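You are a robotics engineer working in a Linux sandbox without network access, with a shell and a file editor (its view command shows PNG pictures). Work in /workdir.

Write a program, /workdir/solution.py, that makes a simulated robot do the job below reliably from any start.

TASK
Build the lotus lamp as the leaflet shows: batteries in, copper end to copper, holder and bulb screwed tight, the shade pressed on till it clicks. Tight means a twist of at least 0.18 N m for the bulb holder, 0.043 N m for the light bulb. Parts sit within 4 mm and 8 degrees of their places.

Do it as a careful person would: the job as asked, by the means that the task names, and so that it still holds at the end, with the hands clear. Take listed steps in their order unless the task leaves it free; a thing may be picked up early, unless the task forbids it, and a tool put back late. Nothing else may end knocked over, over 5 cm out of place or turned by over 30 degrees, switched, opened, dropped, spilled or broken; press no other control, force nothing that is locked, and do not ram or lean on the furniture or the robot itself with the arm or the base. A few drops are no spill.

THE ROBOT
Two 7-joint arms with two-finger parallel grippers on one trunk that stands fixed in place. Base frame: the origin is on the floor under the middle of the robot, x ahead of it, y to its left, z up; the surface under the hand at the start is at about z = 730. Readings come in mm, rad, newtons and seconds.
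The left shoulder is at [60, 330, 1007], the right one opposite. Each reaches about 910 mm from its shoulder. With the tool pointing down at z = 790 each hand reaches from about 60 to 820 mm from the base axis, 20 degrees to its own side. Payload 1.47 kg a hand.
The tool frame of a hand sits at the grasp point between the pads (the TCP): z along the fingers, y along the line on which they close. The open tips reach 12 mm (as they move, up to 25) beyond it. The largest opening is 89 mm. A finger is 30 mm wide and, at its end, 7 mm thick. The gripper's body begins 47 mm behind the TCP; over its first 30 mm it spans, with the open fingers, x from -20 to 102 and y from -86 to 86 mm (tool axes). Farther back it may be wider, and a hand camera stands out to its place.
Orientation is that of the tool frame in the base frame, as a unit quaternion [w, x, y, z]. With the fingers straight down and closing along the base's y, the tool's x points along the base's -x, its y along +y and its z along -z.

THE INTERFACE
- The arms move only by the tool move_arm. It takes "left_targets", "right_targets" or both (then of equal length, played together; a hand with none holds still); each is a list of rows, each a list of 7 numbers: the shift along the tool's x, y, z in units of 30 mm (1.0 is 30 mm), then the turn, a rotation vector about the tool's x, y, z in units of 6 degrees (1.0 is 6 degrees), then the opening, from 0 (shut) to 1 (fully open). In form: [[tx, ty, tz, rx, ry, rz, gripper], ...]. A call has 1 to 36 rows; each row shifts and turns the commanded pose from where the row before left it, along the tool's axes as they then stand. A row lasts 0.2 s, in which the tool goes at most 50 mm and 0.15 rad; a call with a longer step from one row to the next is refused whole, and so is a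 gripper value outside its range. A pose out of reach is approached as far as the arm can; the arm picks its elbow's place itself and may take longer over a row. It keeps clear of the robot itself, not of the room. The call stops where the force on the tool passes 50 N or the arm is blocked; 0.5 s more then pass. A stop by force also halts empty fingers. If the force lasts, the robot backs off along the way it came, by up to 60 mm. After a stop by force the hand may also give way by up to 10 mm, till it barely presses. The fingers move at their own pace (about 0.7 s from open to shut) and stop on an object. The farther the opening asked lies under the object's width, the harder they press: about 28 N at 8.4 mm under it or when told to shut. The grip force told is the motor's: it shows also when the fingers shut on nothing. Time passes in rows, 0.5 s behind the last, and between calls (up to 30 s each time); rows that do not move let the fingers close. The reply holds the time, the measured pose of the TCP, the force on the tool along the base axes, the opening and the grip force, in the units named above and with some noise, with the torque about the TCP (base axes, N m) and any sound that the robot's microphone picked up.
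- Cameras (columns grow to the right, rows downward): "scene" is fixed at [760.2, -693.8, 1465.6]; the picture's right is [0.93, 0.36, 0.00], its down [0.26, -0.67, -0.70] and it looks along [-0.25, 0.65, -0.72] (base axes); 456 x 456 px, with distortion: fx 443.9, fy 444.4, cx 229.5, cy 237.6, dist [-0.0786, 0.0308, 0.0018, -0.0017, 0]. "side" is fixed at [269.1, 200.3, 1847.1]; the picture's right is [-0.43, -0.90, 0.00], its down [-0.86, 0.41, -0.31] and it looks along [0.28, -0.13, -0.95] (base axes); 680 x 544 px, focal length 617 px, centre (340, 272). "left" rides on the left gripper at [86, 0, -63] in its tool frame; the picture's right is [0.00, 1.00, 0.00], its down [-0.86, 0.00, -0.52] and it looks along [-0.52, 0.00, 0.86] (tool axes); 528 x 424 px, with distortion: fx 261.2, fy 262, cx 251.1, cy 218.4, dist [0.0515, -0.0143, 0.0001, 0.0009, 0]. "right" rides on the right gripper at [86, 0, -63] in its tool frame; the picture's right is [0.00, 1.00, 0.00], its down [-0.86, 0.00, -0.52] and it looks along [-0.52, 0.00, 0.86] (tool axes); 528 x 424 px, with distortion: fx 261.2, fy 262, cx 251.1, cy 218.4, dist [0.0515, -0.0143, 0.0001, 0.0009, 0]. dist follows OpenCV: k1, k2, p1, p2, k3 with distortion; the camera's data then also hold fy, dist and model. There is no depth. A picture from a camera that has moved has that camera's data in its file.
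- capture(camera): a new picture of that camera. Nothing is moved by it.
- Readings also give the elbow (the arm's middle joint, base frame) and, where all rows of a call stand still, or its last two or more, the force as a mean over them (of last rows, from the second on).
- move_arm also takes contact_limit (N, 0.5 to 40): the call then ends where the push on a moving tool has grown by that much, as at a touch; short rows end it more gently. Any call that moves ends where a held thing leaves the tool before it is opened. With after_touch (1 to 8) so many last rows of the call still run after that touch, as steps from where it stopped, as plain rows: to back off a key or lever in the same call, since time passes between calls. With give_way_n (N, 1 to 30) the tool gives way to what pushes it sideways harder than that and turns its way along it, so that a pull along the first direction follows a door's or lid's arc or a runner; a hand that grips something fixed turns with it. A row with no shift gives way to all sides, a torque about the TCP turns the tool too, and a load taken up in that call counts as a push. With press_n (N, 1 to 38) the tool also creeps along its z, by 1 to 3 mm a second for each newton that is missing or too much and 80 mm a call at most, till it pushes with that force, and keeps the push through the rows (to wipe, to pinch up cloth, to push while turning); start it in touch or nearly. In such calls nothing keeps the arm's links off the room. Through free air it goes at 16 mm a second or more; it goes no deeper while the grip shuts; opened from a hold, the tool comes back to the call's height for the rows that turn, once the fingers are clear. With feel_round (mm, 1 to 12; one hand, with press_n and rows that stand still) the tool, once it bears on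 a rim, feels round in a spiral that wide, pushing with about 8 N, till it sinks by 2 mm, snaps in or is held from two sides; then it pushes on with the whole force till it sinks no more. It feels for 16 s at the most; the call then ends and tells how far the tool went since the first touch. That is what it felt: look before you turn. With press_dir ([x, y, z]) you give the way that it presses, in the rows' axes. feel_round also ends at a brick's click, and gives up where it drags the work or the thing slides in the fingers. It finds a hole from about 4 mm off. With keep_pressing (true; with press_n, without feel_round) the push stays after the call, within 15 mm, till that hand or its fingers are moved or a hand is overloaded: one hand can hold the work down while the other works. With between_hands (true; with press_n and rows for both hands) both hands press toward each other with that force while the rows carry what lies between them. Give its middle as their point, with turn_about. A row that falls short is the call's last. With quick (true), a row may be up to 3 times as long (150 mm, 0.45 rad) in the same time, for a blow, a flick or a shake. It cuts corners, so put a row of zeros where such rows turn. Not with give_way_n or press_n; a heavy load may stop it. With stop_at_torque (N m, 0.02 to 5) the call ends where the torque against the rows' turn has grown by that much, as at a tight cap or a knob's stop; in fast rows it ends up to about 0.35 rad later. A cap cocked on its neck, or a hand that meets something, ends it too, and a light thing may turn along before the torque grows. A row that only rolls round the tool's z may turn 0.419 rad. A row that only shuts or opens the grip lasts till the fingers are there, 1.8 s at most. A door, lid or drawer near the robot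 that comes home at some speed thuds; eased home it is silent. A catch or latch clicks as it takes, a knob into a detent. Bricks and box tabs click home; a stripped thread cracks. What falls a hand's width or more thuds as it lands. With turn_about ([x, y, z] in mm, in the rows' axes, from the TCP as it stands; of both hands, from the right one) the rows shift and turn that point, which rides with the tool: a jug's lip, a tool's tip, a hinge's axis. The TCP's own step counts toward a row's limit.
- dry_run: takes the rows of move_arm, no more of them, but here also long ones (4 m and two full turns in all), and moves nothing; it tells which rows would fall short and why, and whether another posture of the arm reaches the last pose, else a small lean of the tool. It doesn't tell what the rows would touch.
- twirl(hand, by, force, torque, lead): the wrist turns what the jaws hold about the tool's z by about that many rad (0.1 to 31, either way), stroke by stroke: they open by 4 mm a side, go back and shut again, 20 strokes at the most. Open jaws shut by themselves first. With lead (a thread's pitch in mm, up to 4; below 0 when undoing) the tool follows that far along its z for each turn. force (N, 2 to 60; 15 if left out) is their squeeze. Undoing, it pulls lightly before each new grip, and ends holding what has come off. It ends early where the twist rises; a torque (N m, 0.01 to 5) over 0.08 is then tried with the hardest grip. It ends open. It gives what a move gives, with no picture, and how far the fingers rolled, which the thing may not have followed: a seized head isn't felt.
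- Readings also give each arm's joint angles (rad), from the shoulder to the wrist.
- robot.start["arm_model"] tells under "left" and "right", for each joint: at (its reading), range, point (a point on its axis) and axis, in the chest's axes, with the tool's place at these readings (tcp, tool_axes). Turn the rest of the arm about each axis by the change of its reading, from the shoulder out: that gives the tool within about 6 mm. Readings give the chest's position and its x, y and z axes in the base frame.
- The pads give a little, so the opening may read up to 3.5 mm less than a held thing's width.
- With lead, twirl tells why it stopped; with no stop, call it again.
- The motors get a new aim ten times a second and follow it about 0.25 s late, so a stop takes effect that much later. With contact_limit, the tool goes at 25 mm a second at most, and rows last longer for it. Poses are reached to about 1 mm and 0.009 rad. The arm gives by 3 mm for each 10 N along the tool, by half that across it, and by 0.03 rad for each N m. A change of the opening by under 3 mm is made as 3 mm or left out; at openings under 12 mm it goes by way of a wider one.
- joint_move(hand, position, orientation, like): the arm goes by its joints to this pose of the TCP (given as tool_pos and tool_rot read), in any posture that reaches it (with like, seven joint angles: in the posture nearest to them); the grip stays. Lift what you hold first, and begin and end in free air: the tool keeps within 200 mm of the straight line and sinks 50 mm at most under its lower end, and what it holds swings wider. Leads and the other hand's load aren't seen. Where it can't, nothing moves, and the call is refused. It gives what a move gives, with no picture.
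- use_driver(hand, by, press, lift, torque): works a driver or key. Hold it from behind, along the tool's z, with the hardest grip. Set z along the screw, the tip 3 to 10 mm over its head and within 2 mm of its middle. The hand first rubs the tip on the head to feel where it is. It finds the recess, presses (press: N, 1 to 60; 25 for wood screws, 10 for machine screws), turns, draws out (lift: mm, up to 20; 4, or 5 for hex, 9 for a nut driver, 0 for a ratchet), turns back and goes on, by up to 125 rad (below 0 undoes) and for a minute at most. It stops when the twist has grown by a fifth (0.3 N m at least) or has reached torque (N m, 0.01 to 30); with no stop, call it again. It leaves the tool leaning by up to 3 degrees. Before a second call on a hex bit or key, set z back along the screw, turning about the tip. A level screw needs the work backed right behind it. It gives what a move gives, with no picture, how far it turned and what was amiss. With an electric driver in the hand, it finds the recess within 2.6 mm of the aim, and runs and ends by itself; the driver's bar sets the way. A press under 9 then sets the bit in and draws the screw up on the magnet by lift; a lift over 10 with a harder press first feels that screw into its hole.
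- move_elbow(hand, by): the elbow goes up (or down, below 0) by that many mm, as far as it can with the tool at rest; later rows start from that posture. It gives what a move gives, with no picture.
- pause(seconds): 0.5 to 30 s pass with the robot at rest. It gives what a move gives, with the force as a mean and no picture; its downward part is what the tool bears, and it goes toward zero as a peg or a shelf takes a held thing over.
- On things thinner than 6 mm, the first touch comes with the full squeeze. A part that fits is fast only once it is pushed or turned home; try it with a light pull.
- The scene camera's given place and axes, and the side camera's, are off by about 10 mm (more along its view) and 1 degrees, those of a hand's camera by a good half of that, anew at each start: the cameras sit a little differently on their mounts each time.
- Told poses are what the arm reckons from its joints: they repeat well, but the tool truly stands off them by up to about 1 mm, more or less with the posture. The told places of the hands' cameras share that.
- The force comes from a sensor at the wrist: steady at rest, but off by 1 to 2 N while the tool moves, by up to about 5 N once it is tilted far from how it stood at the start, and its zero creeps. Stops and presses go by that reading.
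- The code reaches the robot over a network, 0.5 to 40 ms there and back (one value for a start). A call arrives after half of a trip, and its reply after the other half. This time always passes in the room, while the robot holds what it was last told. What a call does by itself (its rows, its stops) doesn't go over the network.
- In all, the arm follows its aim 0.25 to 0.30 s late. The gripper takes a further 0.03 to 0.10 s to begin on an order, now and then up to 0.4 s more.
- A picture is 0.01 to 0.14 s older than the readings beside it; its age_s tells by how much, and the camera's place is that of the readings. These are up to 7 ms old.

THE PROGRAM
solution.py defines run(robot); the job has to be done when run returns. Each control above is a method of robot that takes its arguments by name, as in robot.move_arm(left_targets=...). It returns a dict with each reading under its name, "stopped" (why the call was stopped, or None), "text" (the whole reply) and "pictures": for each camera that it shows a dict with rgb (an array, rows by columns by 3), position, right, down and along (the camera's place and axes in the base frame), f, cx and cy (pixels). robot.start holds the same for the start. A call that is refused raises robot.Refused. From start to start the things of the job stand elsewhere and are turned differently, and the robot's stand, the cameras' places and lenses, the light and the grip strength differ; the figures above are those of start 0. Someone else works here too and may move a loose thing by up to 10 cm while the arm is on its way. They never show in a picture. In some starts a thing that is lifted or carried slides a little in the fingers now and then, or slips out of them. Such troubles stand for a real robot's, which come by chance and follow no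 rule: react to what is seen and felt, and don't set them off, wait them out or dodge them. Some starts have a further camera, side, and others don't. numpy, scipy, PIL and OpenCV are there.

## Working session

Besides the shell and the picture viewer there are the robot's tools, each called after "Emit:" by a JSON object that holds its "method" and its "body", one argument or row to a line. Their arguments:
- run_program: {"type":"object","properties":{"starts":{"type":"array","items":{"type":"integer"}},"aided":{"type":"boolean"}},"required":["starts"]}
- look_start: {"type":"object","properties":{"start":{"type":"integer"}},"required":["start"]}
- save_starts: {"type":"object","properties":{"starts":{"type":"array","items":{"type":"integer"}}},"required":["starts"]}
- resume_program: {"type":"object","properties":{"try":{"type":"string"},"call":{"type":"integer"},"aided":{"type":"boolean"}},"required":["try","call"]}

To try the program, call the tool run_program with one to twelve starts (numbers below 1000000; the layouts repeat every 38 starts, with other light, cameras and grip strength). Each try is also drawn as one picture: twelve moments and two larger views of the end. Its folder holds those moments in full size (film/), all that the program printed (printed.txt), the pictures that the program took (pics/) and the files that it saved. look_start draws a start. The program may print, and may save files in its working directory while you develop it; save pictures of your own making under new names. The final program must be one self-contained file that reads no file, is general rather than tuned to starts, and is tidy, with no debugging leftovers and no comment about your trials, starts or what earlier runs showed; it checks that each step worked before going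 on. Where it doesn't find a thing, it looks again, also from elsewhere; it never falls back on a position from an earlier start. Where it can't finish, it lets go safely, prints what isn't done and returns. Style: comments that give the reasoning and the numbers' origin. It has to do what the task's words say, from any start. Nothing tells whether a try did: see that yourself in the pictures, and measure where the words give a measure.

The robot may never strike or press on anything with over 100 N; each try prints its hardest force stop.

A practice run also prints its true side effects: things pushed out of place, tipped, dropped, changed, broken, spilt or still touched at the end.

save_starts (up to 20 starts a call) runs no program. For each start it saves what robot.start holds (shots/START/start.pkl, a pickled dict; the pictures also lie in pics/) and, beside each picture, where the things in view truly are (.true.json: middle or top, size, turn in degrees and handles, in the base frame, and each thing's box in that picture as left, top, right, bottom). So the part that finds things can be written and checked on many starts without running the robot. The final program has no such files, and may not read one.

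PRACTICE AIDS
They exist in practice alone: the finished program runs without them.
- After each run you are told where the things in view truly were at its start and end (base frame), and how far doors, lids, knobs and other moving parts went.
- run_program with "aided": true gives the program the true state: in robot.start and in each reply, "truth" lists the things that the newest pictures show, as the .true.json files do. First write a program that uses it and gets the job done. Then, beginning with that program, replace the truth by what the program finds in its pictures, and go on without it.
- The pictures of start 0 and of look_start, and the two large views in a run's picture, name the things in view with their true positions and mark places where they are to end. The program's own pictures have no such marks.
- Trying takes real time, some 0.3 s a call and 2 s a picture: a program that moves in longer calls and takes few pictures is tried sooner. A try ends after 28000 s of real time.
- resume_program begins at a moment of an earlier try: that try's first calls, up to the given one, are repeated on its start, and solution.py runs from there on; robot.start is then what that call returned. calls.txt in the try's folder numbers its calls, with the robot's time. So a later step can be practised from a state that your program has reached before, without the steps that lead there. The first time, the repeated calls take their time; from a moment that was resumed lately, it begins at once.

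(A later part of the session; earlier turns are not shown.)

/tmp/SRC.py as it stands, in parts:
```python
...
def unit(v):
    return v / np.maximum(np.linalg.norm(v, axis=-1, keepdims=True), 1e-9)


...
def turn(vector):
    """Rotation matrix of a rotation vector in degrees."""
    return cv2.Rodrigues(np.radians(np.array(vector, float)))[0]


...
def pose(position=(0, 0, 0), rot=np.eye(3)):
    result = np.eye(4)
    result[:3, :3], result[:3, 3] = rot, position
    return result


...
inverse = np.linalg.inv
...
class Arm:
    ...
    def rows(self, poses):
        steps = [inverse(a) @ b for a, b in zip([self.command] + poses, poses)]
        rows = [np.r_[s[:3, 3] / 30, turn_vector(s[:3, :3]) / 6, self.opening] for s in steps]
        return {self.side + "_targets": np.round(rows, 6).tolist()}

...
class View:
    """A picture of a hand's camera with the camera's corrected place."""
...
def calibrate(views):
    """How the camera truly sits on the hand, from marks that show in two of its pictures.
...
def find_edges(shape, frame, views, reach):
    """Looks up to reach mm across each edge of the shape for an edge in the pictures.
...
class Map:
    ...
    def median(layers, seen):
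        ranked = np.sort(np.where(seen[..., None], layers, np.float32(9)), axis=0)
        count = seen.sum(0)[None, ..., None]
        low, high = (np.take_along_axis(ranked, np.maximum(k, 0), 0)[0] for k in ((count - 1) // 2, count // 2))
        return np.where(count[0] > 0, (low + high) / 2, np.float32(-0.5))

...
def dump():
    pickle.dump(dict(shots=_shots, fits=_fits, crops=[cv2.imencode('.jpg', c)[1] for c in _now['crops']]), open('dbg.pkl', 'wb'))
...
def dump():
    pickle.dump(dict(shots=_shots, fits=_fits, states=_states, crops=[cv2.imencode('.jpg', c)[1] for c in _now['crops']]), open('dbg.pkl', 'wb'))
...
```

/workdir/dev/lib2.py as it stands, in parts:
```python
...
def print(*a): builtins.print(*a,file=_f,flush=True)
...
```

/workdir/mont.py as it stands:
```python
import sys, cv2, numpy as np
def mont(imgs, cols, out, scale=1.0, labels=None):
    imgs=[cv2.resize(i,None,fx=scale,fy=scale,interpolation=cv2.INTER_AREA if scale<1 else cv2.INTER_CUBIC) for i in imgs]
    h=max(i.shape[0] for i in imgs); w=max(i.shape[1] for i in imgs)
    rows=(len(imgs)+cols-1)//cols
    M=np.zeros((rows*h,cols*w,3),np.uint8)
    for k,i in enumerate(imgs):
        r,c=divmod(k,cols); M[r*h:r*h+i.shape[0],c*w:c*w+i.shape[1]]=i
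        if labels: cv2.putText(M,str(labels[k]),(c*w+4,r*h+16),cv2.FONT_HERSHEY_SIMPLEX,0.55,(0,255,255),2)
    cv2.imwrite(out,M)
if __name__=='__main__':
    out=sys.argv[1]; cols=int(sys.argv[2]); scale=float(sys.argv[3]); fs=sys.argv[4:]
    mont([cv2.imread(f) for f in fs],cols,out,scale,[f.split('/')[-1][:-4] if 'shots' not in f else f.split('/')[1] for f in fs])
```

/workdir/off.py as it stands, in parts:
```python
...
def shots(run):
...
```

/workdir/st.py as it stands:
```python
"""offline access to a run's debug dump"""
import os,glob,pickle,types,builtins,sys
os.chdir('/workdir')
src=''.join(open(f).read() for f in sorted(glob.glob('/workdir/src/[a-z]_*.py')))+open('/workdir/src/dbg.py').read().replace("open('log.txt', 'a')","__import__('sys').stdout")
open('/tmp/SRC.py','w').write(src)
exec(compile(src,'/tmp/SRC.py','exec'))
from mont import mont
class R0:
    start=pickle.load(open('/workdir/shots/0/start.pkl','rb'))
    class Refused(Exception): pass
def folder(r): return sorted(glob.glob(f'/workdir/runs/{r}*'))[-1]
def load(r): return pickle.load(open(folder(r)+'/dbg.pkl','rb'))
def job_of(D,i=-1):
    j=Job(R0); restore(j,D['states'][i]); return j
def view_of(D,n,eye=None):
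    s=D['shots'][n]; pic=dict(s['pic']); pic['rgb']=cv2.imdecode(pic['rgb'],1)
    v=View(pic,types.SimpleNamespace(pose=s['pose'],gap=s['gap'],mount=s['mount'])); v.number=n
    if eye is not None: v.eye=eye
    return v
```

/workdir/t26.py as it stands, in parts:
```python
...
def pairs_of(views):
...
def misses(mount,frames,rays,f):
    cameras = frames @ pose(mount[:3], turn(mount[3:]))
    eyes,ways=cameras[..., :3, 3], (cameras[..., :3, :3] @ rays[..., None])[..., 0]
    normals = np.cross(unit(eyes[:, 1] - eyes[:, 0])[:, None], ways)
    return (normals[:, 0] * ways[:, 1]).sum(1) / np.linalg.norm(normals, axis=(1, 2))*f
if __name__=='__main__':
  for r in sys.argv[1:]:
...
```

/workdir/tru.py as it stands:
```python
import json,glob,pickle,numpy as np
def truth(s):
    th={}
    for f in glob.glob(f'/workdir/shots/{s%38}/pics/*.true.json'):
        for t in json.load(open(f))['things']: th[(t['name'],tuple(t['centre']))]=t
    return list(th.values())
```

View /workdir/v.png

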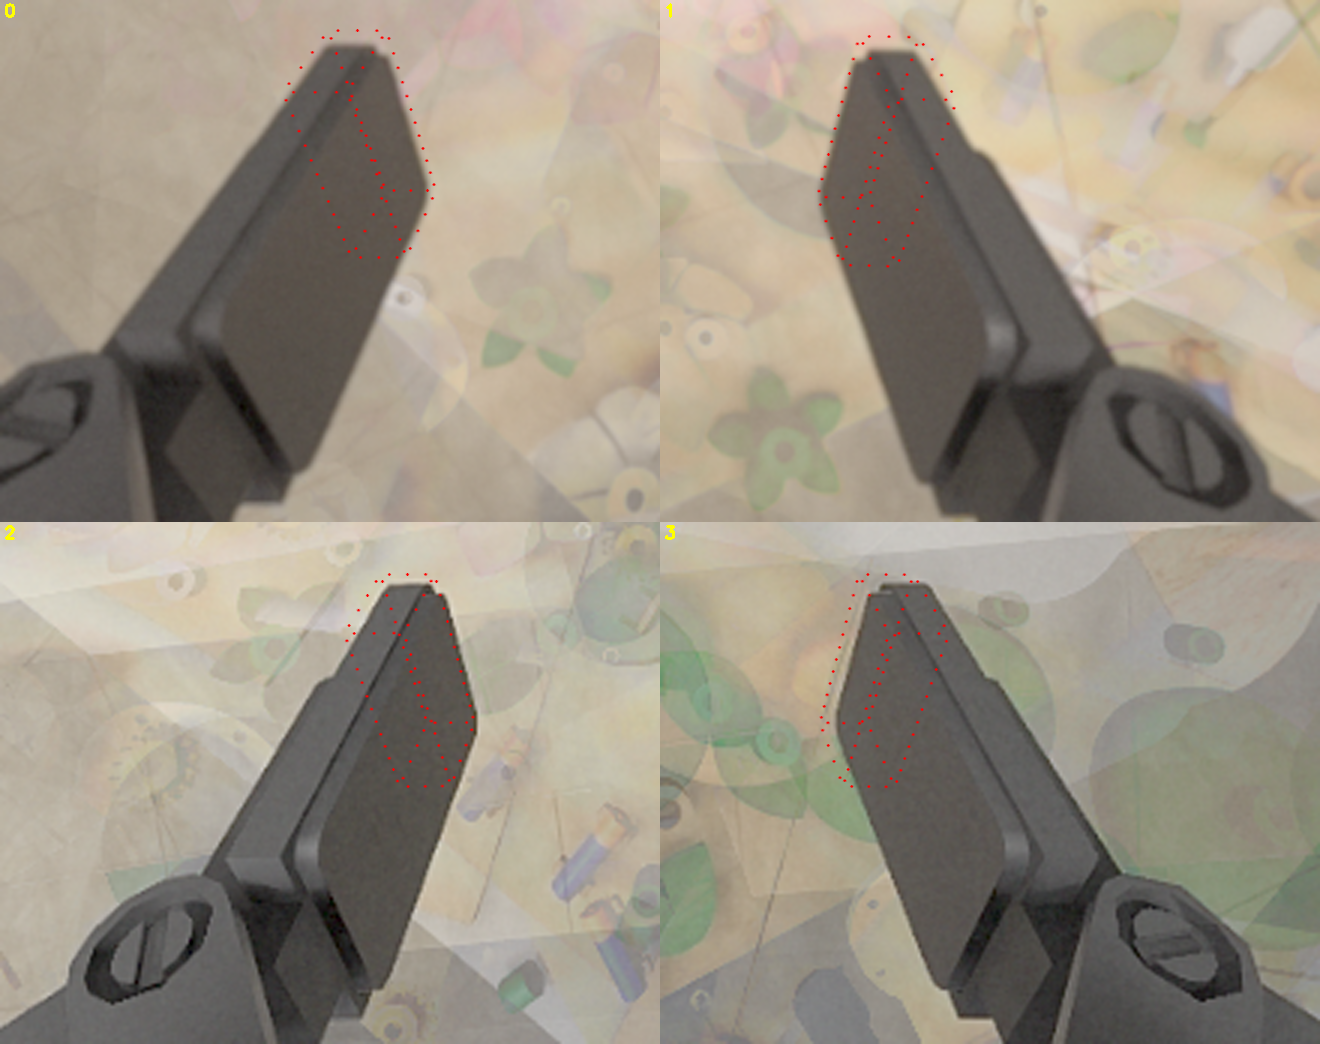

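```bash
cd /workdir && ls runs/; ls runs/034_start102 runs/034_start102/pics | head -20; for d in runs/*; do echo -n "$d $(ls $d/pics 2>/dev/null | grep -c png) $(ls $d | tr '\n' ' ' | cut -c1-80)"; echo; done | cut -c1-150; head -c 600 shots/5/pics/000_left.true.json
```

```text
003_start5
004_start0
005_start0
006_start0
007_start0
008_start0
009_start0
009_start1
010_start0
010_start3
010_start8
011_start0
012_start0
013_start0
014_start0
015_start0
016_start0
017_start0
018_start0
019_start0
020_start27
021_start40
021_start43
022_start0
023_start39
023_start42
023_start46
023_start47
023_start51
023_start61
023_start71
023_start75
024_start0
025_start0
026_start0
027_start0
028_start0
029_start0
030_start0
031_start0
032_start0
033_start0
034_start101
034_start102
034_start103
034_start104
runs/034_start102:
calls.txt
dbg.pkl
film
film.png
log.txt
pics
printed.txt
solution.py

runs/034_start102/pics:
000_left.json
000_left.png
000_right.json
000_right.png
000_scene.json
000_scene.png
000_side.json
000_side.png
008_left.json
runs/003_start5 4 pics 
runs/004_start0 19 calls.txt film film.png pics printed.txt solution.py 
runs/005_start0 23 calls.txt film film.png pics printed.txt solution.py 
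runs/006_start0 13 calls.txt film film.png pics printed.txt solution.py 
runs/007_start0 22 calls.txt film film.png pics printed.txt solution.py 
runs/008_start0 4 calls.txt film film.png pics printed.txt solution.py 
runs/009_start0 15 calls.txt film film.png pics printed.txt solution.py 
runs/009_start1 15 calls.txt film film.png pics printed.txt solution.py 
runs/010_start0 34 calls.txt film film.png log.pkl pics printed.txt solution.py 
runs/010_start3 34 calls.txt film film.png log.pkl pics printed.txt solution.py 
runs/010_start8 34 calls.txt film film.png log.pkl pics printed.txt solution.py 
runs/011_start0 20 calls.txt film film.png log.pkl log.txt pics printed.txt solution.py 
runs/012_start0 67 calls.txt film film.png log.pkl log.txt pics printed.txt solution.py 
runs/013_start0 5 calls.txt film film.png log.txt pics printed.txt solution.py 
runs/014_start0 51 calls.txt film film.png log.pkl log.txt pics printed.txt solution.py 
runs/015_start0 10 calls.txt film film.png log.pkl log.txt pics printed.txt solution.py 
runs/016_start0 14 calls.txt film film.png log.pkl log.txt pics printed.txt solution.py 
runs/017_start0 24 calls.txt film film.png log.pkl log.txt pics printed.txt solution.py 
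runs/018_start0 4 calls.txt film film.png log.txt pics printed.txt solution.py 
runs/019_start0 32 calls.txt film film.png log.pkl log.txt pics printed.txt solution.py 
runs/020_start27 20 cal.pkl calls.txt film film.png log.txt pics printed.txt shots.pkl solution.py 
runs/021_start40 20 cal.pkl calls.txt film film.png log.txt pics printed.txt shots.pkl solution.py 
runs/021_start43 20 cal.pkl calls.txt film film.png log.txt pics printed.txt shots.pkl solution.py 
runs/022_start0 96 cal.pkl calls.txt film film.png log.txt pics printed.txt shots.pkl solution.py 
runs/023_start39 20 cal.pkl calls.txt film film.png log.txt pics printed.txt shots.pkl solution.py 
runs/023_start42 20 cal.pkl calls.txt film film.png log.txt pics printed.txt shots.pkl solution.py 
runs/023_start46 20 cal.pkl calls.txt film film.png log.txt pics printed.txt shots.pkl solution.py 
runs/023_start47 20 cal.pkl calls.txt film film.png log.txt pics printed.txt shots.pkl solution.py 
runs/023_start51 20 cal.pkl calls.txt film film.png log.txt pics printed.txt shots.pkl solution.py 
runs/023_start61 20 cal.pkl calls.txt film film.png log.txt pics printed.txt shots.pkl solution.py 
runs/023_start71 20 cal.pkl calls.txt film film.png log.txt pics printed.txt shots.pkl solution.py 
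runs/023_start75 20 cal.pkl calls.txt film film.png log.txt pics printed.txt shots.pkl solution.py 
runs/024_start0 4 calls.txt film film.png log.txt pics printed.txt solution.py 
runs/025_start0 7 calls.txt film film.png log.txt pics printed.txt solution.py 
runs/026_start0 19 calls.txt film film.png log.txt pics printed.txt shots.pkl solution.py 
runs/027_start0 106 calls.txt dbg.pkl film film.png log.txt pics printed.txt solution.py 
runs/028_start0 22 calls.txt dbg.pkl film film.png log.txt pics printed.txt solution.py 
runs/029_start0 69 calls.txt dbg.pkl film film.png log.txt pics printed.txt solution.py 
runs/030_start0 77 calls.txt dbg.pkl film film.png log.txt pics printed.txt solution.py 
runs/031_start0 181 calls.txt dbg.pkl film film.png log.txt pics printed.txt solution.py 
runs/032_start0 10 calls.txt dbg.pkl film film.png log.txt pics printed.txt solution.py 
runs/033_start0 190 calls.txt dbg.pkl film film.png log.txt pics printed.txt solution.py 
runs/034_start101 115 calls.txt dbg.pkl film film.png log.txt pics printed.txt solution.py 
runs/034_start102 193 calls.txt dbg.pkl film film.png log.txt pics printed.txt solution.py 
runs/034_start103 150 calls.txt dbg.pkl film film.png log.txt pics printed.txt solution.py 
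runs/034_start104 290 calls.txt dbg.pkl film film.png log.txt pics printed.txt solution.py 
{"time_s": 0.0, "things": [{"name": "lamp foot", "centre": [616.0, 97.0, 844.0], "size": [120.0, 120.0, 228.0], "yaw": 47.0, "tilt": 0, "foot_top_z": [730.0, 958.0], "box": [214, 226, 277, 369]}, {"name": "battery", "centre": [531.0, -78.0, 743.0], "size": [14.0, 14.0, 50.0], "yaw": -88.0, "tilt": 90, "foot_top_z": [735.0, 751.0], "box": [139, 203, 154, 231]}, {"name": "battery", "centre": [533.0, -143.0, 743.0], "size": [14.0, 14.0, 50.0], "yaw": -88.0, "tilt": 90, "foot_top_z": [735.0, 751.0], "box": [101, 203, 118, 231]}, {"name": "foot cover", "centre": [777.0, -367.0, 754.0], "size": [111
```

```bash
cd /workdir && python - <<'EOF'
import pickle
S=pickle.load(open('runs/023_start39/shots.pkl','rb')); print(type(S),len(S)); s=S[0]
print({k:(type(v),getattr(v,'shape',None)) for k,v in s.items()} if isinstance(s,dict) else [type(x) for x in s])
print(s['pic'].keys() if isinstance(s,dict) and 'pic' in s else '')
EOF
cat off.py | head -30
```

```text
<class 'list'> 16
{'side': (<class 'str'>, None), 'pose': (<class 'numpy.ndarray'>, (4, 4)), 'gap': (<class 'float'>, None), 'pic': (<class 'dict'>, None)}
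dict_keys(['position', 'right', 'down', 'along', 'f', 'cx', 'cy', 'fy', 'dist', 'model', 'age_s', 'rgb'])
import sys,glob,pickle,types,os
src=''.join(open(f).read() for f in sorted(glob.glob('/workdir/src/[a-z]_*.py')))
exec(compile(src,'SRC','exec'))
from mont import mont
from tru import truth
np.set_printoptions(precision=2,suppress=True,linewidth=170)
def shots(run):
    S=pickle.load(open(f'/workdir/runs/{run}/shots.pkl','rb'))
    V=[]
    for s in S:
        v=View(s['pic'],types.SimpleNamespace(pose=s['pose'],gap=s['gap'],mount=np.zeros(6))); v.side=s['side']; v.name=s.get('name'); v.info=s; V.append(v)
    f=f'/workdir/runs/{run}/cal.pkl'
    if os.path.exists(f): cal=pickle.load(open(f,'rb'))
    else:
        cal={h:calibrate([v for v in V if v.side==h][:8]) for h in ('left','right')}; pickle.dump(cal,open(f,'wb'))
    for v in V: v.correct(cal[v.side][0])
    return V,cal
def crop(v,c,half,size=300,pts=None,gamma=.8):
    uv=v.project(np.array(c,float)); h=half*v.focal[0]/((c-v.eye)@v.axes[:,2]); S=size/2/h
    M=np.array([[S,0,size/2-S*uv[0]],[0,S,size/2-S*uv[1]]]); im=cv2.warpAffine(v.rgb[...,::-1].copy(),M,(size,size),flags=cv2.INTER_CUBIC)
    im=(255*(im/255.)**gamma).astype(np.uint8)
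    if pts is not None:
        for q in v.project(pts): cv2.circle(im,tuple(int(a*8) for a in M@[*q,1]),6,(0,0,255),-1,cv2.LINE_AA,3)
    return im
C0=dict(cover=(619,-357,756),leaf=(667,-179,743),sleeve=(452,-219,744),holder=(532,-85,750),battery=(397,-182,743),large=(658,482,752),medium=(593,257,757),small=(368,474,758),calyx=(466,348,743),crown=(460,267,741),spacer=(377,260,740))
RUNS=['022_start0','021_start40','021_start43']+[f'023_start{s}' for s in (42,46,47,51,61,71,75,39)]+['020_start27']
def picture(t):
    L=t[...,0]; rg=t[...,1]/1.3; yb=t[...,2]/1.3
    m=L+yb/3; return np.clip(170*np.exp(np.dstack([m-yb,m-rg/2,m+rg/2]))-16,0,255).astype(np.uint8)[::-1,::-1].copy()
import builtins; builtins.say=print
```

```bash
cd /workdir && cat > cal1.py <<'EOF'
from t26 import *
SETS={}
for r in ['022_start0','021_start40','021_start43']+[f'023_start{s}' for s in (42,46,47,51,61,71,75,39)]+['020_start27']+[f'034_start{s}' for s in range(101,105)]:
    if r<'030': S=pickle.load(open(f'runs/{r}/shots.pkl','rb'))
    else:
        S=load(r)['shots'][:16]
        for s in S: s['pic']['rgb']=cv2.imdecode(s['pic']['rgb'],1)
    for side in ('left','right'):
        SETS[r,side]=[s for s in S if s['side']==side][:8]
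def views_of(S): return [View(s['pic'],types.SimpleNamespace(pose=s['pose'],gap=s['gap'],mount=np.zeros(6))) for s in S]
def small(m): return pose(m[:3],turn(m[3:]))
def cal(fr,ra,ix,f,sd=(.6,.1)):
    def res(p,px):
        ch=np.array([small(p[:6]+q) for q in p[6:].reshape(8,6)])
        cameras=fr@ch[ix]; eyes,ways=cameras[..., :3, 3], (cameras[..., :3, :3] @ ra[..., None])[..., 0]
        normals = np.cross(unit(eyes[:, 1] - eyes[:, 0])[:, None], ways)
        e=(normals[:, 0] * ways[:, 1]).sum(1) / np.linalg.norm(normals, axis=(1, 2))*f/px
        return np.r_[np.sign(e)*np.sqrt(np.log1p(e*e)),p[:6]/[6,6,9,.6,.6,.6],(p[6:].reshape(8,6)/np.repeat(sd,3)).ravel()]
    p=np.zeros(54)
    for px in (5,2,.8,.35):
        s=least_squares(res,p,args=(px,),max_nfev=25); p=s.x
    C=inverse(s.jac.T@s.jac)[:6,:6]
    return p,C,(abs(s.fun[:len(fr)])<1.05).sum()
if __name__=='__main__':
    out={}
    for k,S in SETS.items():
        vs=views_of(S); fr,ra,ix=pairs_of(vs); f=vs[0].focal[0]; t0=time.time()
        m0=calibrate(vs)[0]
        p,C,n=cal(fr,ra,ix,f); q=p[6:].reshape(8,6)
        print(k,m0,(abs(misses(m0,fr,ra,f))<.5).sum(),'|',p[:6],n,'sd',np.sqrt(np.diag(C))[[0,2,3]],'pert %.2f %.2f'%(q[:,:3].std(),q[:,3:].std()),flush=True)
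        out[k]=(m0,p,C)
    pickle.dump(out,open('tmp/cal1.pkl','wb'))
EOF
time python cal1.py
```

```text
('022_start0', 'left') [-0.83 -7.53  4.4  -0.22 -0.1  -0.33] 364 | [-2.1  -6.65  4.94 -0.16  0.04 -0.4 ] 373 sd [0.83 1.24 0.1 ] pert 0.22 0.04
('022_start0', 'right') [-2.32  5.66  8.14  0.95  0.57  0.16] 316 | [-3.19  2.6   8.24  0.57  0.56  0.08] 311 sd [0.8  1.19 0.1 ] pert 0.41 0.06
('021_start40', 'left') [-1.52 -5.06  9.34 -0.02 -0.07 -0.08] 328 | [-1.43 -6.01  6.63 -0.1  -0.16 -0.06] 332 sd [0.7  1.28 0.11] pert 0.23 0.05
('021_start40', 'right') [ 4.07 -3.47  5.59 -0.2  -0.22 -0.02] 339 | [ 4.37 -4.34  5.78 -0.25 -0.33 -0.07] 346 sd [0.79 1.37 0.1 ] pert 0.14 0.03
('021_start43', 'left') [ 1.58  2.21  2.34 -0.16 -0.41  0.06] 518 | [ 1.74  3.08  2.84 -0.07 -0.39  0.03] 536 sd [0.77 1.31 0.1 ] pert 0.22 0.03
('021_start43', 'right') [  3.21   3.8  -13.74  -0.17  -0.23   0.07] 342 | [  2.62   4.82 -11.4   -0.05  -0.25   0.06] 351 sd [0.88 1.25 0.11] pert 0.32 0.05
('023_start42', 'left') [ 4.6   7.07 10.63  0.07  0.59 -0.14] 242 | [ 5.    4.45  9.47 -0.21  0.53  0.05] 247 sd [0.76 1.37 0.11] pert 0.29 0.06
('023_start42', 'right') [-1.55 -1.06  0.8  -0.3   0.01  0.29] 203 | [-0.73 -3.2   2.63 -0.6  -0.2   0.25] 221 sd [1.   1.52 0.13] pert 0.19 0.04
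('023_start46', 'left') [-3.71  1.55  9.15  0.11 -0.37 -0.44] 416 | [-4.15  3.11  9.58  0.27 -0.36 -0.4 ] 437 sd [0.82 1.34 0.09] pert 0.34 0.06
('023_start46', 'right') [ 5.39 -2.57 12.88  0.58  0.23  0.09] 338 | [ 5.18 -2.88 12.54  0.51  0.24 -0.01] 343 sd [0.85 1.08 0.12] pert 0.14 0.04
('023_start47', 'left') [ 4.68  0.28 13.92 -0.09  0.35 -0.09] 374 | [ 4.12  0.78 13.7  -0.01  0.35 -0.12] 380 sd [0.87 1.31 0.1 ] pert 0.15 0.04
('023_start47', 'right') [-5.01  4.8   2.15 -0.08  0.01  0.56] 338 | [-4.97  5.08 -0.39 -0.07  0.    0.51] 345 sd [0.74 1.08 0.1 ] pert 0.26 0.06
('023_start51', 'left') [-2.24  1.95 -6.26 -0.19  0.39  0.11] 458 | [-1.68  2.01 -6.61 -0.18  0.4   0.11] 480 sd [0.66 1.22 0.1 ] pert 0.25 0.04
('023_start51', 'right') [-4.61  1.98  1.88  0.01 -0.04 -0.33] 461 | [-4.62  1.9   1.52  0.03  0.   -0.29] 467 sd [0.8  1.32 0.1 ] pert 0.17 0.03
('023_start61', 'left') [-1.63  0.35 -3.12  0.05 -0.23 -0.52] 492 | [-2.04  1.15 -2.93  0.14 -0.17 -0.49] 501 sd [0.79 1.18 0.09] pert 0.18 0.03
('023_start61', 'right') [-0.83  4.11 -2.98  0.13 -0.75 -0.02] 393 | [-1.11  2.67 -4.47 -0.07 -0.63 -0.04] 399 sd [0.9  1.29 0.1 ] pert 0.30 0.04
('023_start71', 'left') [  2.81  -3.83 -10.81   0.47  -0.1   -0.13] 497 | [ 0.74 -1.44 -7.77  0.64  0.1  -0.21] 499 sd [0.76 1.24 0.1 ] pert 0.29 0.07
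('023_start71', 'right') [ 0.9  -0.45 -7.36  0.16  0.02  0.44] 591 | [ 1.26 -3.85 -5.45 -0.22 -0.14  0.24] 616 sd [0.75 1.21 0.11] pert 0.37 0.07
('023_start75', 'left') [-0.53  2.44 11.33 -0.73  0.31 -0.51] 424 | [-0.57  2.19 12.63 -0.69  0.32 -0.54] 443 sd [0.78 1.27 0.1 ] pert 0.30 0.05
('023_start75', 'right') [-4.36 -4.39 -1.55  0.12  0.3  -0.44] 463 | [-5.68 -4.94 -2.11 -0.01  0.46 -0.43] 466 sd [0.83 1.32 0.11] pert 0.17 0.04
('023_start39', 'left') [ 1.5   2.71 -4.71  0.52 -0.05  0.3 ] 354 | [ 1.96  2.73 -4.37  0.46 -0.08  0.28] 368 sd [0.79 1.34 0.1 ] pert 0.16 0.03
('023_start39', 'right') [ 6.37  0.6   5.52 -0.65  0.   -0.49] 484 | [ 5.74  0.75  5.74 -0.63  0.09 -0.48] 491 sd [0.86 1.38 0.1 ] pert 0.17 0.02
('020_start27', 'left') [0.34 4.05 6.65 0.18 0.27 0.46] 299 | [0.12 4.58 7.46 0.17 0.26 0.45] 327 sd [0.97 1.03 0.12] pert 0.19 0.04
('020_start27', 'right') [-0.7   4.91  3.96  0.09  0.55  0.63] 278 | [-0.18  4.47  4.84  0.01  0.37  0.42] 297 sd [0.82 1.2  0.1 ] pert 0.18 0.05
('034_start101', 'left') [-2.06 -1.54 -0.63 -0.58 -0.6   0.1 ] 311 | [-1.41 -1.23 -1.31 -0.57 -0.56  0.26] 402 sd [0.65 1.18 0.1 ] pert 0.31 0.05
('034_start101', 'right') [ 15.43 -11.81  -1.5   -1.3   -0.75  -0.84] 210 | [ 4.91 -2.23 -4.35 -0.87  0.5  -0.29] 280 sd [0.83 1.24 0.11] pert 0.51 0.09
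('034_start102', 'left') [ 5.24  4.13 -1.86 -0.29 -0.62 -0.35] 450 | [ 5.74  2.46 -3.17 -0.43 -0.6  -0.15] 451 sd [0.77 1.26 0.1 ] pert 0.21 0.04
('034_start102', 'right') [ -0.28   1.46 -10.14  -0.11   0.05   0.02] 404 | [-0.36  2.19 -9.94  0.03  0.04 -0.01] 400 sd [0.84 1.21 0.09] pert 0.17 0.03
('034_start103', 'left') [ 6.5   0.57 -9.03 -1.09 -0.63  0.32] 632 | [ 6.17  0.03 -9.17 -1.12 -0.64  0.3 ] 657 sd [0.66 1.15 0.09] pert 0.21 0.03
('034_start103', 'right') [-2.19  6.07 13.96  0.35 -0.    0.99] 378 | [-0.91  3.54 12.57  0.04 -0.16  0.8 ] 385 sd [0.8  1.23 0.11] pert 0.25 0.04
('034_start104', 'left') [-1.25 -0.72 15.55  0.22  0.   -0.16] 374 | [-0.89 -0.38 13.96  0.29 -0.09 -0.11] 407 sd [0.76 1.34 0.11] pert 0.36 0.07
('034_start104', 'right') [ 2.92 -1.44 -5.84  0.21 -0.95  0.91] 326 | [ 1.68 -3.99 -4.1  -0.04 -0.85  0.94] 350 sd [0.8  1.35 0.1 ] pert 0.19 0.05
real	1m7.377s
user	2m0.236s
sys	0m1.027s
```

```bash
cd /workdir && cat > cal2.py <<'EOF'
from cal1 import *
import copy
C1=pickle.load(open('tmp/cal1.pkl','rb'))
def lines(g):
    L=np.array([[(g[0],47,g[1]),(g[0],50.5,g[1])],[(10,g[2],g[3]),(-10,g[2],g[3])],[(g[4],g[5],6),(g[4],g[5],-20)],[(g[6],g[7],8),(g[6],g[7],-2)]])
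    return np.concatenate([L,L*[1,-1,1]])
class Fingers:
    middle=np.zeros(3)
    def __init__(s,g):
        L=lines(g); t=[np.linspace(a,b,n) for (a,b),n in zip(L,[6,12,20,10]*2)]
        s.points=np.vstack(t); s.ix=np.repeat(np.arange(8),[len(x) for x in t]); s.ways=unit(L[:,1]-L[:,0])[s.ix]
    def edges(s,eye):
        n=unit(np.cross(s.ways,s.points-eye)); inner=np.c_[0*s.ix,np.sign(s.points[:,1])*48,0*s.ix]
        return s.points,n*np.sign(((s.points-inner)*n).sum(1))[:,None]
def pseudo(vs):
    v=copy.copy(vs[0]); v.tones=np.median([x.tones for x in vs],axis=0)
    T=np.array([inverse(x.hand)@x.told for x in vs]); v.told=pose(T[:,:3,3].mean(0),Rotation.from_matrix(T[:,:3,:3]).mean().as_matrix()); return v
def setm(v,m):
    fr=v.told@small(m); v.eye,v.axes=fr[:3,3],fr[:3,:3]; v.clear[:]=1
g=np.array([14.5,11.5,44.4,11,-14,44.4,14.5,51.4])
P={k:pseudo(views_of(S)) for k,S in SETS.items()}
M={k:np.r_[C1[k][1][:6],0] for k in SETS}
W={k:np.linalg.cholesky(inverse(C1[k][2])).T for k in SETS}
def resid(k,g,m,obs):
    v=P[k]; fr=v.told@small(m[:6]); pts,n=Fingers(g).edges(fr[:3,3]); rays=obs[0]@fr[:3,:3].T
    return ((rays*n).sum(1)*261-m[6])*obs[1]
for it,reach in enumerate((4,3,2,1.5,1,1)):
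    O={}
    for k,v in P.items():
        setm(v,M[k][:6]); rows=find_edges(Fingers(g),pose(),[v],reach)
        O[k]=(unit((rows[:,:3]+rows[:,3:6]*rows[:,6:7]-v.eye)@v.axes),rows[:,7])
    keys=list(P)
    def res(p):
        out=[]
        for i,k in enumerate(keys):
            m=p[8+7*i:15+7*i]; e=resid(k,p[:8],m,O[k])/(.4*reach)
            out+=[np.sign(e)*np.sqrt(np.log1p(e*e)),W[k]@(m[:6]-C1[k][1][:6]),m[6:]/.4]
        return np.concatenate(out)
    import scipy.sparse as sp
    n=96+7; A=sp.hstack([np.ones((n*len(keys),8)),sp.block_diag([np.ones((n,7))]*len(keys))])
    s=least_squares(res,np.concatenate([g]+[M[k] for k in keys]),jac_sparsity=A,x_scale='jac',max_nfev=25); g=s.x[:8]
    for i,k in enumerate(keys): M[k]=s.x[8+7*i:15+7*i]
    print(reach,g,round(s.cost),flush=True)
for k in keys:
    e=resid(k,g,M[k],O[k]); F=Fingers(g)
    print(k,M[k],'d',M[k][:6]-C1[k][1][:6],'chi %.1f'%((W[k]@(M[k][:6]-C1[k][1][:6]))**2).sum(),'rms %.2f'%np.median(abs(e)),np.round([e[F.ix==i].mean() for i in range(8)],1))
pickle.dump((g,M),open('tmp/cal2.pkl','wb'))
EOF
time python cal2.py
```

```text
4 [18.26  7.07 42.23  6.89 -8.58 41.94 19.65 48.48] 161
3 [18.42  6.82 42.14  6.68 -8.66 41.98 19.73 48.37] 384
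2 [18.6   6.7  42.08  6.63 -8.56 41.92 19.86 48.3 ] 405
1.5 [18.85  6.48 42.01  6.54 -8.48 41.87 19.93 48.27] 463
1 [18.86  6.52 41.97  6.55 -8.41 41.81 19.97 48.26] 557
1 [18.89  6.48 41.97  6.54 -8.4  41.81 19.94 48.28] 565
('022_start0', 'left') [-1.59 -6.    5.31 -0.14  0.04 -0.4  -0.05] d [ 0.52  0.65  0.37  0.02  0.   -0.  ] chi 1.4 rms 0.10 [-0.4 -0.2 -0.  -0.  -0.1 -0.2 -0.1 -0.1]
('022_start0', 'right') [-2.28  4.7   7.02  0.61  0.59  0.09  0.12] d [ 0.91  2.11 -1.22  0.05  0.02  0.01] chi 11.8 rms 0.09 [-0.3 -0.2 -0.  -0.  -0.1 -0.2 -0.  -0.1]
('021_start40', 'left') [-1.51 -4.39  9.01 -0.05 -0.12 -0.1   0.08] d [-0.09  1.61  2.38  0.06  0.04 -0.04] chi 10.3 rms 0.08 [ 0.  -0.2  0.   0.1  0.1 -0.2 -0.1 -0.2]
('021_start40', 'right') [ 4.59 -4.05  5.25 -0.23 -0.32 -0.07  0.09] d [ 0.22  0.29 -0.54  0.03  0.01 -0.01] chi 0.3 rms 0.10 [-0.1 -0.1  0.1 -0.1  0.3 -0.2 -0.  -0.2]
('021_start43', 'left') [ 1.73  2.43  2.89 -0.09 -0.38  0.04 -0.15] d [-0.01 -0.65  0.05 -0.02  0.01  0.01] chi 0.9 rms 0.11 [-0.1 -0.1  0.   0.1  0.1 -0.2 -0.1  0. ]
('021_start43', 'right') [  1.79   2.9  -13.85  -0.07  -0.26   0.04  -0.42] d [-0.82 -1.93 -2.45 -0.02 -0.01 -0.03] chi 19.4 rms 0.11 [-0.1 -0.1  0.   0.   0.  -0.  -0.  -0.3]
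('023_start42', 'left') [ 5.31  6.21 11.04 -0.15  0.52 -0.06  0.11] d [ 0.31  1.76  1.58  0.06 -0.01 -0.11] chi 10.1 rms 0.10 [-0.4 -0.2  0.  -0.1 -0.1 -0.2 -0.1 -0.1]
('023_start42', 'right') [ 0.67 -1.75  2.26 -0.52 -0.21  0.24  0.03] d [ 1.4   1.45 -0.36  0.08 -0.01 -0.01] chi 5.0 rms 0.10 [-0.  -0.1 -0.  -0.  -0.1 -0.2 -0.  -0.2]
('023_start46', 'left') [-3.72  1.53  7.59  0.28 -0.39 -0.53 -0.15] d [ 0.43 -1.59 -2.    0.01 -0.03 -0.13] chi 16.6 rms 0.11 [-0.4 -0.1  0.1 -0.1 -0.1  0.  -0.1 -0.2]
('023_start46', 'right') [ 4.81 -2.99 12.    0.49  0.28  0.06 -0.03] d [-0.36 -0.11 -0.54 -0.02  0.04  0.07] chi 1.6 rms 0.10 [ 0.3 -0.1 -0.  -0.  -0.1 -0.3 -0.  -0.1]
('023_start47', 'left') [ 3.48  1.02 12.29 -0.01  0.35 -0.09 -0.35] d [-0.65  0.24 -1.41  0.   -0.    0.03] chi 1.6 rms 0.08 [-0.1 -0.2 -0.  -0.  -0.1  0.  -0.1  0.2]
('023_start47', 'right') [-4.92  4.19  2.05 -0.08  0.01  0.53 -0.28] d [ 0.05 -0.89  2.44 -0.01  0.01  0.02] chi 7.8 rms 0.12 [-0.3 -0.2  0.   0.1 -0.2 -0.  -0.1 -0.2]
('023_start51', 'left') [-3.15 -0.18 -6.57 -0.21  0.4   0.18 -0.05] d [-1.47 -2.19  0.04 -0.03 -0.    0.07] chi 17.7 rms 0.10 [-0.1 -0.1  0.  -0.  -0.1 -0.2 -0.  -0.2]
('023_start51', 'right') [-4.62  2.55  1.01  0.04  0.02 -0.29 -0.07] d [ 0.    0.65 -0.5   0.01  0.02  0.  ] chi 1.1 rms 0.08 [-0.3 -0.2 -0.  -0.2 -0.4 -0.1 -0.  -0. ]
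('023_start61', 'left') [-1.33  0.02 -1.89  0.12 -0.16 -0.54 -0.07] d [ 0.71 -1.13  1.04 -0.03  0.01 -0.05] chi 4.1 rms 0.11 [ 0.2 -0.1  0.1  0.1  0.  -0.2 -0.  -0.1]
('023_start61', 'right') [-0.14  3.03 -3.69 -0.05 -0.65 -0.07 -0.34] d [ 0.98  0.36  0.78  0.02 -0.02 -0.03] chi 2.7 rms 0.13 [-0.  -0.2  0.   0.  -0.2 -0.2 -0.1 -0.2]
('023_start71', 'left') [  1.65  -2.65 -10.02   0.68   0.1   -0.27  -0.07] d [ 0.91 -1.21 -2.25  0.04 -0.   -0.05] chi 16.2 rms 0.09 [-0.1 -0.1  0.  -0.1 -0.  -0.1 -0.1  0.1]
('023_start71', 'right') [ 1.28 -1.89 -4.78 -0.16 -0.1   0.29 -0.29] d [0.02 1.96 0.67 0.06 0.04 0.05] chi 10.3 rms 0.10 [ 0.3 -0.1  0.   0.1 -0.2 -0.1 -0.1 -0.1]
('023_start75', 'left') [-0.9   1.71 11.68 -0.7   0.34 -0.48 -0.04] d [-0.33 -0.48 -0.95 -0.01  0.02  0.05] chi 1.8 rms 0.11 [ 0.1 -0.   0.   0.  -0.5 -0.1 -0.1 -0.1]
('023_start75', 'right') [-4.49 -4.05 -1.47  0.03  0.44 -0.45 -0.11] d [ 1.19  0.89  0.64  0.04 -0.02 -0.01] chi 4.7 rms 0.10 [-0.1 -0.1 -0.  -0.1 -0.2 -0.1 -0.  -0.1]
('023_start39', 'left') [ 0.4   2.31 -3.97  0.46 -0.02  0.38  0.02] d [-1.56 -0.42  0.39 -0.    0.06  0.1 ] chi 6.0 rms 0.10 [ 0.  -0.1  0.  -0.  -0.3 -0.2 -0.  -0.2]
('023_start39', 'right') [ 5.86  0.75  4.17 -0.64  0.08 -0.48 -0.29] d [ 0.12 -0.01 -1.56 -0.01 -0.01 -0.  ] chi 1.5 rms 0.14 [ 0.1 -0.2  0.1  0.1 -0.3  0.  -0.1 -0.3]
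('020_start27', 'left') [-1.38  4.99  8.52  0.18  0.27  0.48  0.08] d [-1.5   0.41  1.05  0.    0.01  0.03] chi 3.6 rms 0.10 [-0.3 -0.2  0.   0.1 -0.  -0.2 -0.1 -0.2]
('020_start27', 'right') [-1.69  3.01  3.02 -0.05  0.42  0.63 -0.04] d [-1.51 -1.46 -1.83 -0.06  0.05  0.21] chi 14.8 rms 0.10 [ 0.2  0.1 -0.1  0.  -0.2 -0.1  0.  -0.2]
('034_start101', 'left') [-1.62 -2.97 -0.55 -0.6  -0.52  0.24 -0.04] d [-0.21 -1.74  0.76 -0.04  0.04 -0.02] chi 5.8 rms 0.10 [-0.2 -0.1 -0.   0.  -0.1 -0.2 -0.  -0.1]
('034_start101', 'right') [ 4.04  0.55 -4.09 -0.78  0.6  -0.1   0.  ] d [-0.88  2.78  0.26  0.09  0.1   0.19] chi 20.2 rms 0.10 [ 0.  -0.  -0.1 -0.1  0.  -0.2 -0.  -0.1]
('034_start102', 'left') [ 5.05  3.15 -2.7  -0.43 -0.6  -0.25 -0.39] d [-0.7   0.69  0.48  0.01  0.   -0.1 ] chi 3.6 rms 0.13 [-0.1 -0.1  0.   0.  -0.1  0.  -0.1 -0.1]
('034_start102', 'right') [-1.61  1.33 -9.61  0.02  0.09  0.06  0.1 ] d [-1.25 -0.86  0.34 -0.01  0.05  0.08] chi 4.1 rms 0.07 [-0.3 -0.1 -0.  -0.  -0.2 -0.1 -0.  -0.2]
('034_start103', 'left') [ 5.57  0.13 -8.03 -1.15 -0.63  0.31 -0.47] d [-0.61  0.11  1.14 -0.02  0.01  0.01] chi 2.8 rms 0.12 [ 0.2 -0.   0.   0.2 -0.3 -0.1 -0.1 -0.2]
('034_start103', 'right') [-1.4   4.56 12.92  0.09 -0.12  0.9  -0.28] d [-0.49  1.02  0.36  0.05  0.04  0.09] chi 3.2 rms 0.11 [-0.3  0.  -0.   0.1 -0.1 -0.1 -0.1 -0.2]
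('034_start104', 'left') [-2.   -0.99 14.46  0.26 -0.07 -0.1  -0.14] d [-1.11 -0.61  0.5  -0.02  0.02  0.01] chi 3.2 rms 0.14 [ 0.1  0.1  0.   0.  -0.1  0.  -0.1 -0.2]
('034_start104', 'right') [-0.18 -2.32 -5.77 -0.01 -0.79  0.98 -0.29] d [-1.86  1.68 -1.67  0.02  0.06  0.04] chi 13.2 rms 0.14 [-0.2 -0.  -0.1 -0.  -0.1 -0.2 -0.  -0.1]
real	0m13.560s
user	0m13.411s
sys	0m0.300s
```

```bash
cd /workdir && sed -i 's/return np.concatenate(out)/return np.concatenate(out+[(p[[0,2,5,6]]-[15,44.5,44.5,15])*100])/; s/A=sp.hstack(\(.*\))$/A=sp.vstack([sp.hstack(\1),np.ones((4,8+7*len(keys)))*(np.arange(8+7*len(keys))<8)])/; s/max_nfev=25); g=s.x/max_nfev=60,tr_solver="lsmr"); g=s.x/' cal2.py && time python cal2.py | cut -c1-200 | awk 'NR<=6||NR%3==0' && python - <<'EOF'
import pickle,numpy as np
g,M=pickle.load(open('/workdir/tmp/cal2.pkl','rb')); C=pickle.load(open('/workdir/tmp/cal1.pkl','rb'))
np.set_printoptions(precision=2,suppress=True)
m=np.array([M[k] for k in M]); d=m[:,:6]-np.array([C[k][1][:6] for k in M]); d0=m[:,:6]-np.array([C[k][0] for k in M])
print(m.mean(0),m.std(0)); print(d.mean(0),d.std(0)); print(d0.mean(0),np.median(abs(d0),0)*1.48)
EOF
```

```text
4 [ 15.    10.42  44.5   10.61 -14.34  44.5   15.    51.9 ] 167
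3 [ 15.    10.46  44.5   10.65 -14.39  44.5   15.    51.88] 144
2 [ 15.    10.45  44.5   10.69 -14.45  44.5   15.    51.84] 168
1.5 [ 15.    10.44  44.5   10.74 -14.51  44.5   15.    51.81] 201
1 [ 15.    10.42  44.5   10.81 -14.63  44.5   15.    51.75] 296
1 [ 15.    10.42  44.5   10.81 -14.62  44.5   15.    51.76] 295
('021_start40', 'left') [-1.63 -4.56  9.69 -0.05 -0.11 -0.09  0.13] d [-0.21  1.45  3.06  0.05  0.05 -0.03] chi 12.4 rms 0.07 [ 0.1 -0.   0.1  0.1  0.1 -0.1 -0.  -0.1]
('021_start43', 'right') [  1.9    3.26 -14.56  -0.06  -0.25   0.04  -0.41] d [-0.72 -1.56 -3.16 -0.01  0.   -0.02] chi 19.5 rms 0.14 [ 0.1 -0.1  0.1  0.   0.1 -0.1 -0.  -0.2]
('023_start46', 'left') [-3.98  1.69  8.28  0.27 -0.37 -0.52 -0.07] d [ 0.17 -1.42 -1.31  0.   -0.01 -0.12] chi 11.0 rms 0.10 [ 0.  -0.1  0.2  0.1  0.1 -0.  -0.1 -0.2]
('023_start47', 'right') [-5.24  4.53  2.42 -0.08  0.02  0.56 -0.19] d [-0.27 -0.55  2.81 -0.01  0.01  0.04] chi 7.6 rms 0.12 [-0.   0.   0.1  0.3 -0.1 -0.  -0.1 -0.2]
('023_start61', 'left') [-1.4   0.08 -1.93  0.11 -0.16 -0.53 -0.03] d [ 0.64 -1.07  1.   -0.04  0.01 -0.03] chi 3.5 rms 0.13 [-0.1  0.1  0.1  0.2  0.1 -0.1 -0.  -0.2]
('023_start71', 'right') [ 1.4  -1.88 -5.   -0.16 -0.08  0.33 -0.25] d [0.14 1.98 0.45 0.06 0.06 0.1 ] chi 11.3 rms 0.10 [ 0.4 -0.1  0.1  0.  -0.1 -0.  -0.  -0.1]
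('023_start39', 'left') [ 0.45  2.55 -4.07  0.46 -0.02  0.4   0.07] d [-1.51 -0.19  0.3  -0.    0.05  0.12] chi 5.9 rms 0.10 [ 0.1 -0.   0.1  0.1 -0.  -0.1 -0.  -0.1]
('020_start27', 'right') [-1.74  3.34  3.39 -0.03  0.42  0.67  0.05] d [-1.55 -1.13 -1.45 -0.04  0.05  0.26] chi 15.9 rms 0.10 [ 0.3  0.   0.   0.1 -0.2 -0.   0.  -0.1]
('034_start102', 'left') [ 5.38  3.46 -2.64 -0.43 -0.62 -0.27 -0.3 ] d [-0.37  1.    0.53  0.   -0.02 -0.13] chi 4.9 rms 0.09 [-0.1  0.   0.   0.  -0.   0.1 -0.1  0. ]
('034_start103', 'right') [-1.43  4.98 13.99  0.12 -0.13  0.92 -0.14] d [-0.52  1.44  1.42  0.08  0.03  0.12] chi 7.0 rms 0.10 [-0.1  0.1 -0.   0.2 -0.1  0.  -0.1 -0.1]
[ 0.26  0.68  2.01 -0.09 -0.02  0.05 -0.05] [3.36 3.28 8.   0.4  0.38 0.4  0.17]
[-0.22  0.26  0.21  0.01  0.02  0.03] [0.86 1.28 1.4  0.04 0.03 0.08]
[-0.67  0.15  0.17 -0.03  0.05  0.03] [1.05 0.89 0.98 0.13 0.08 0.07]
real	0m9.084s
user	0m8.956s
sys	0m0.324s
```

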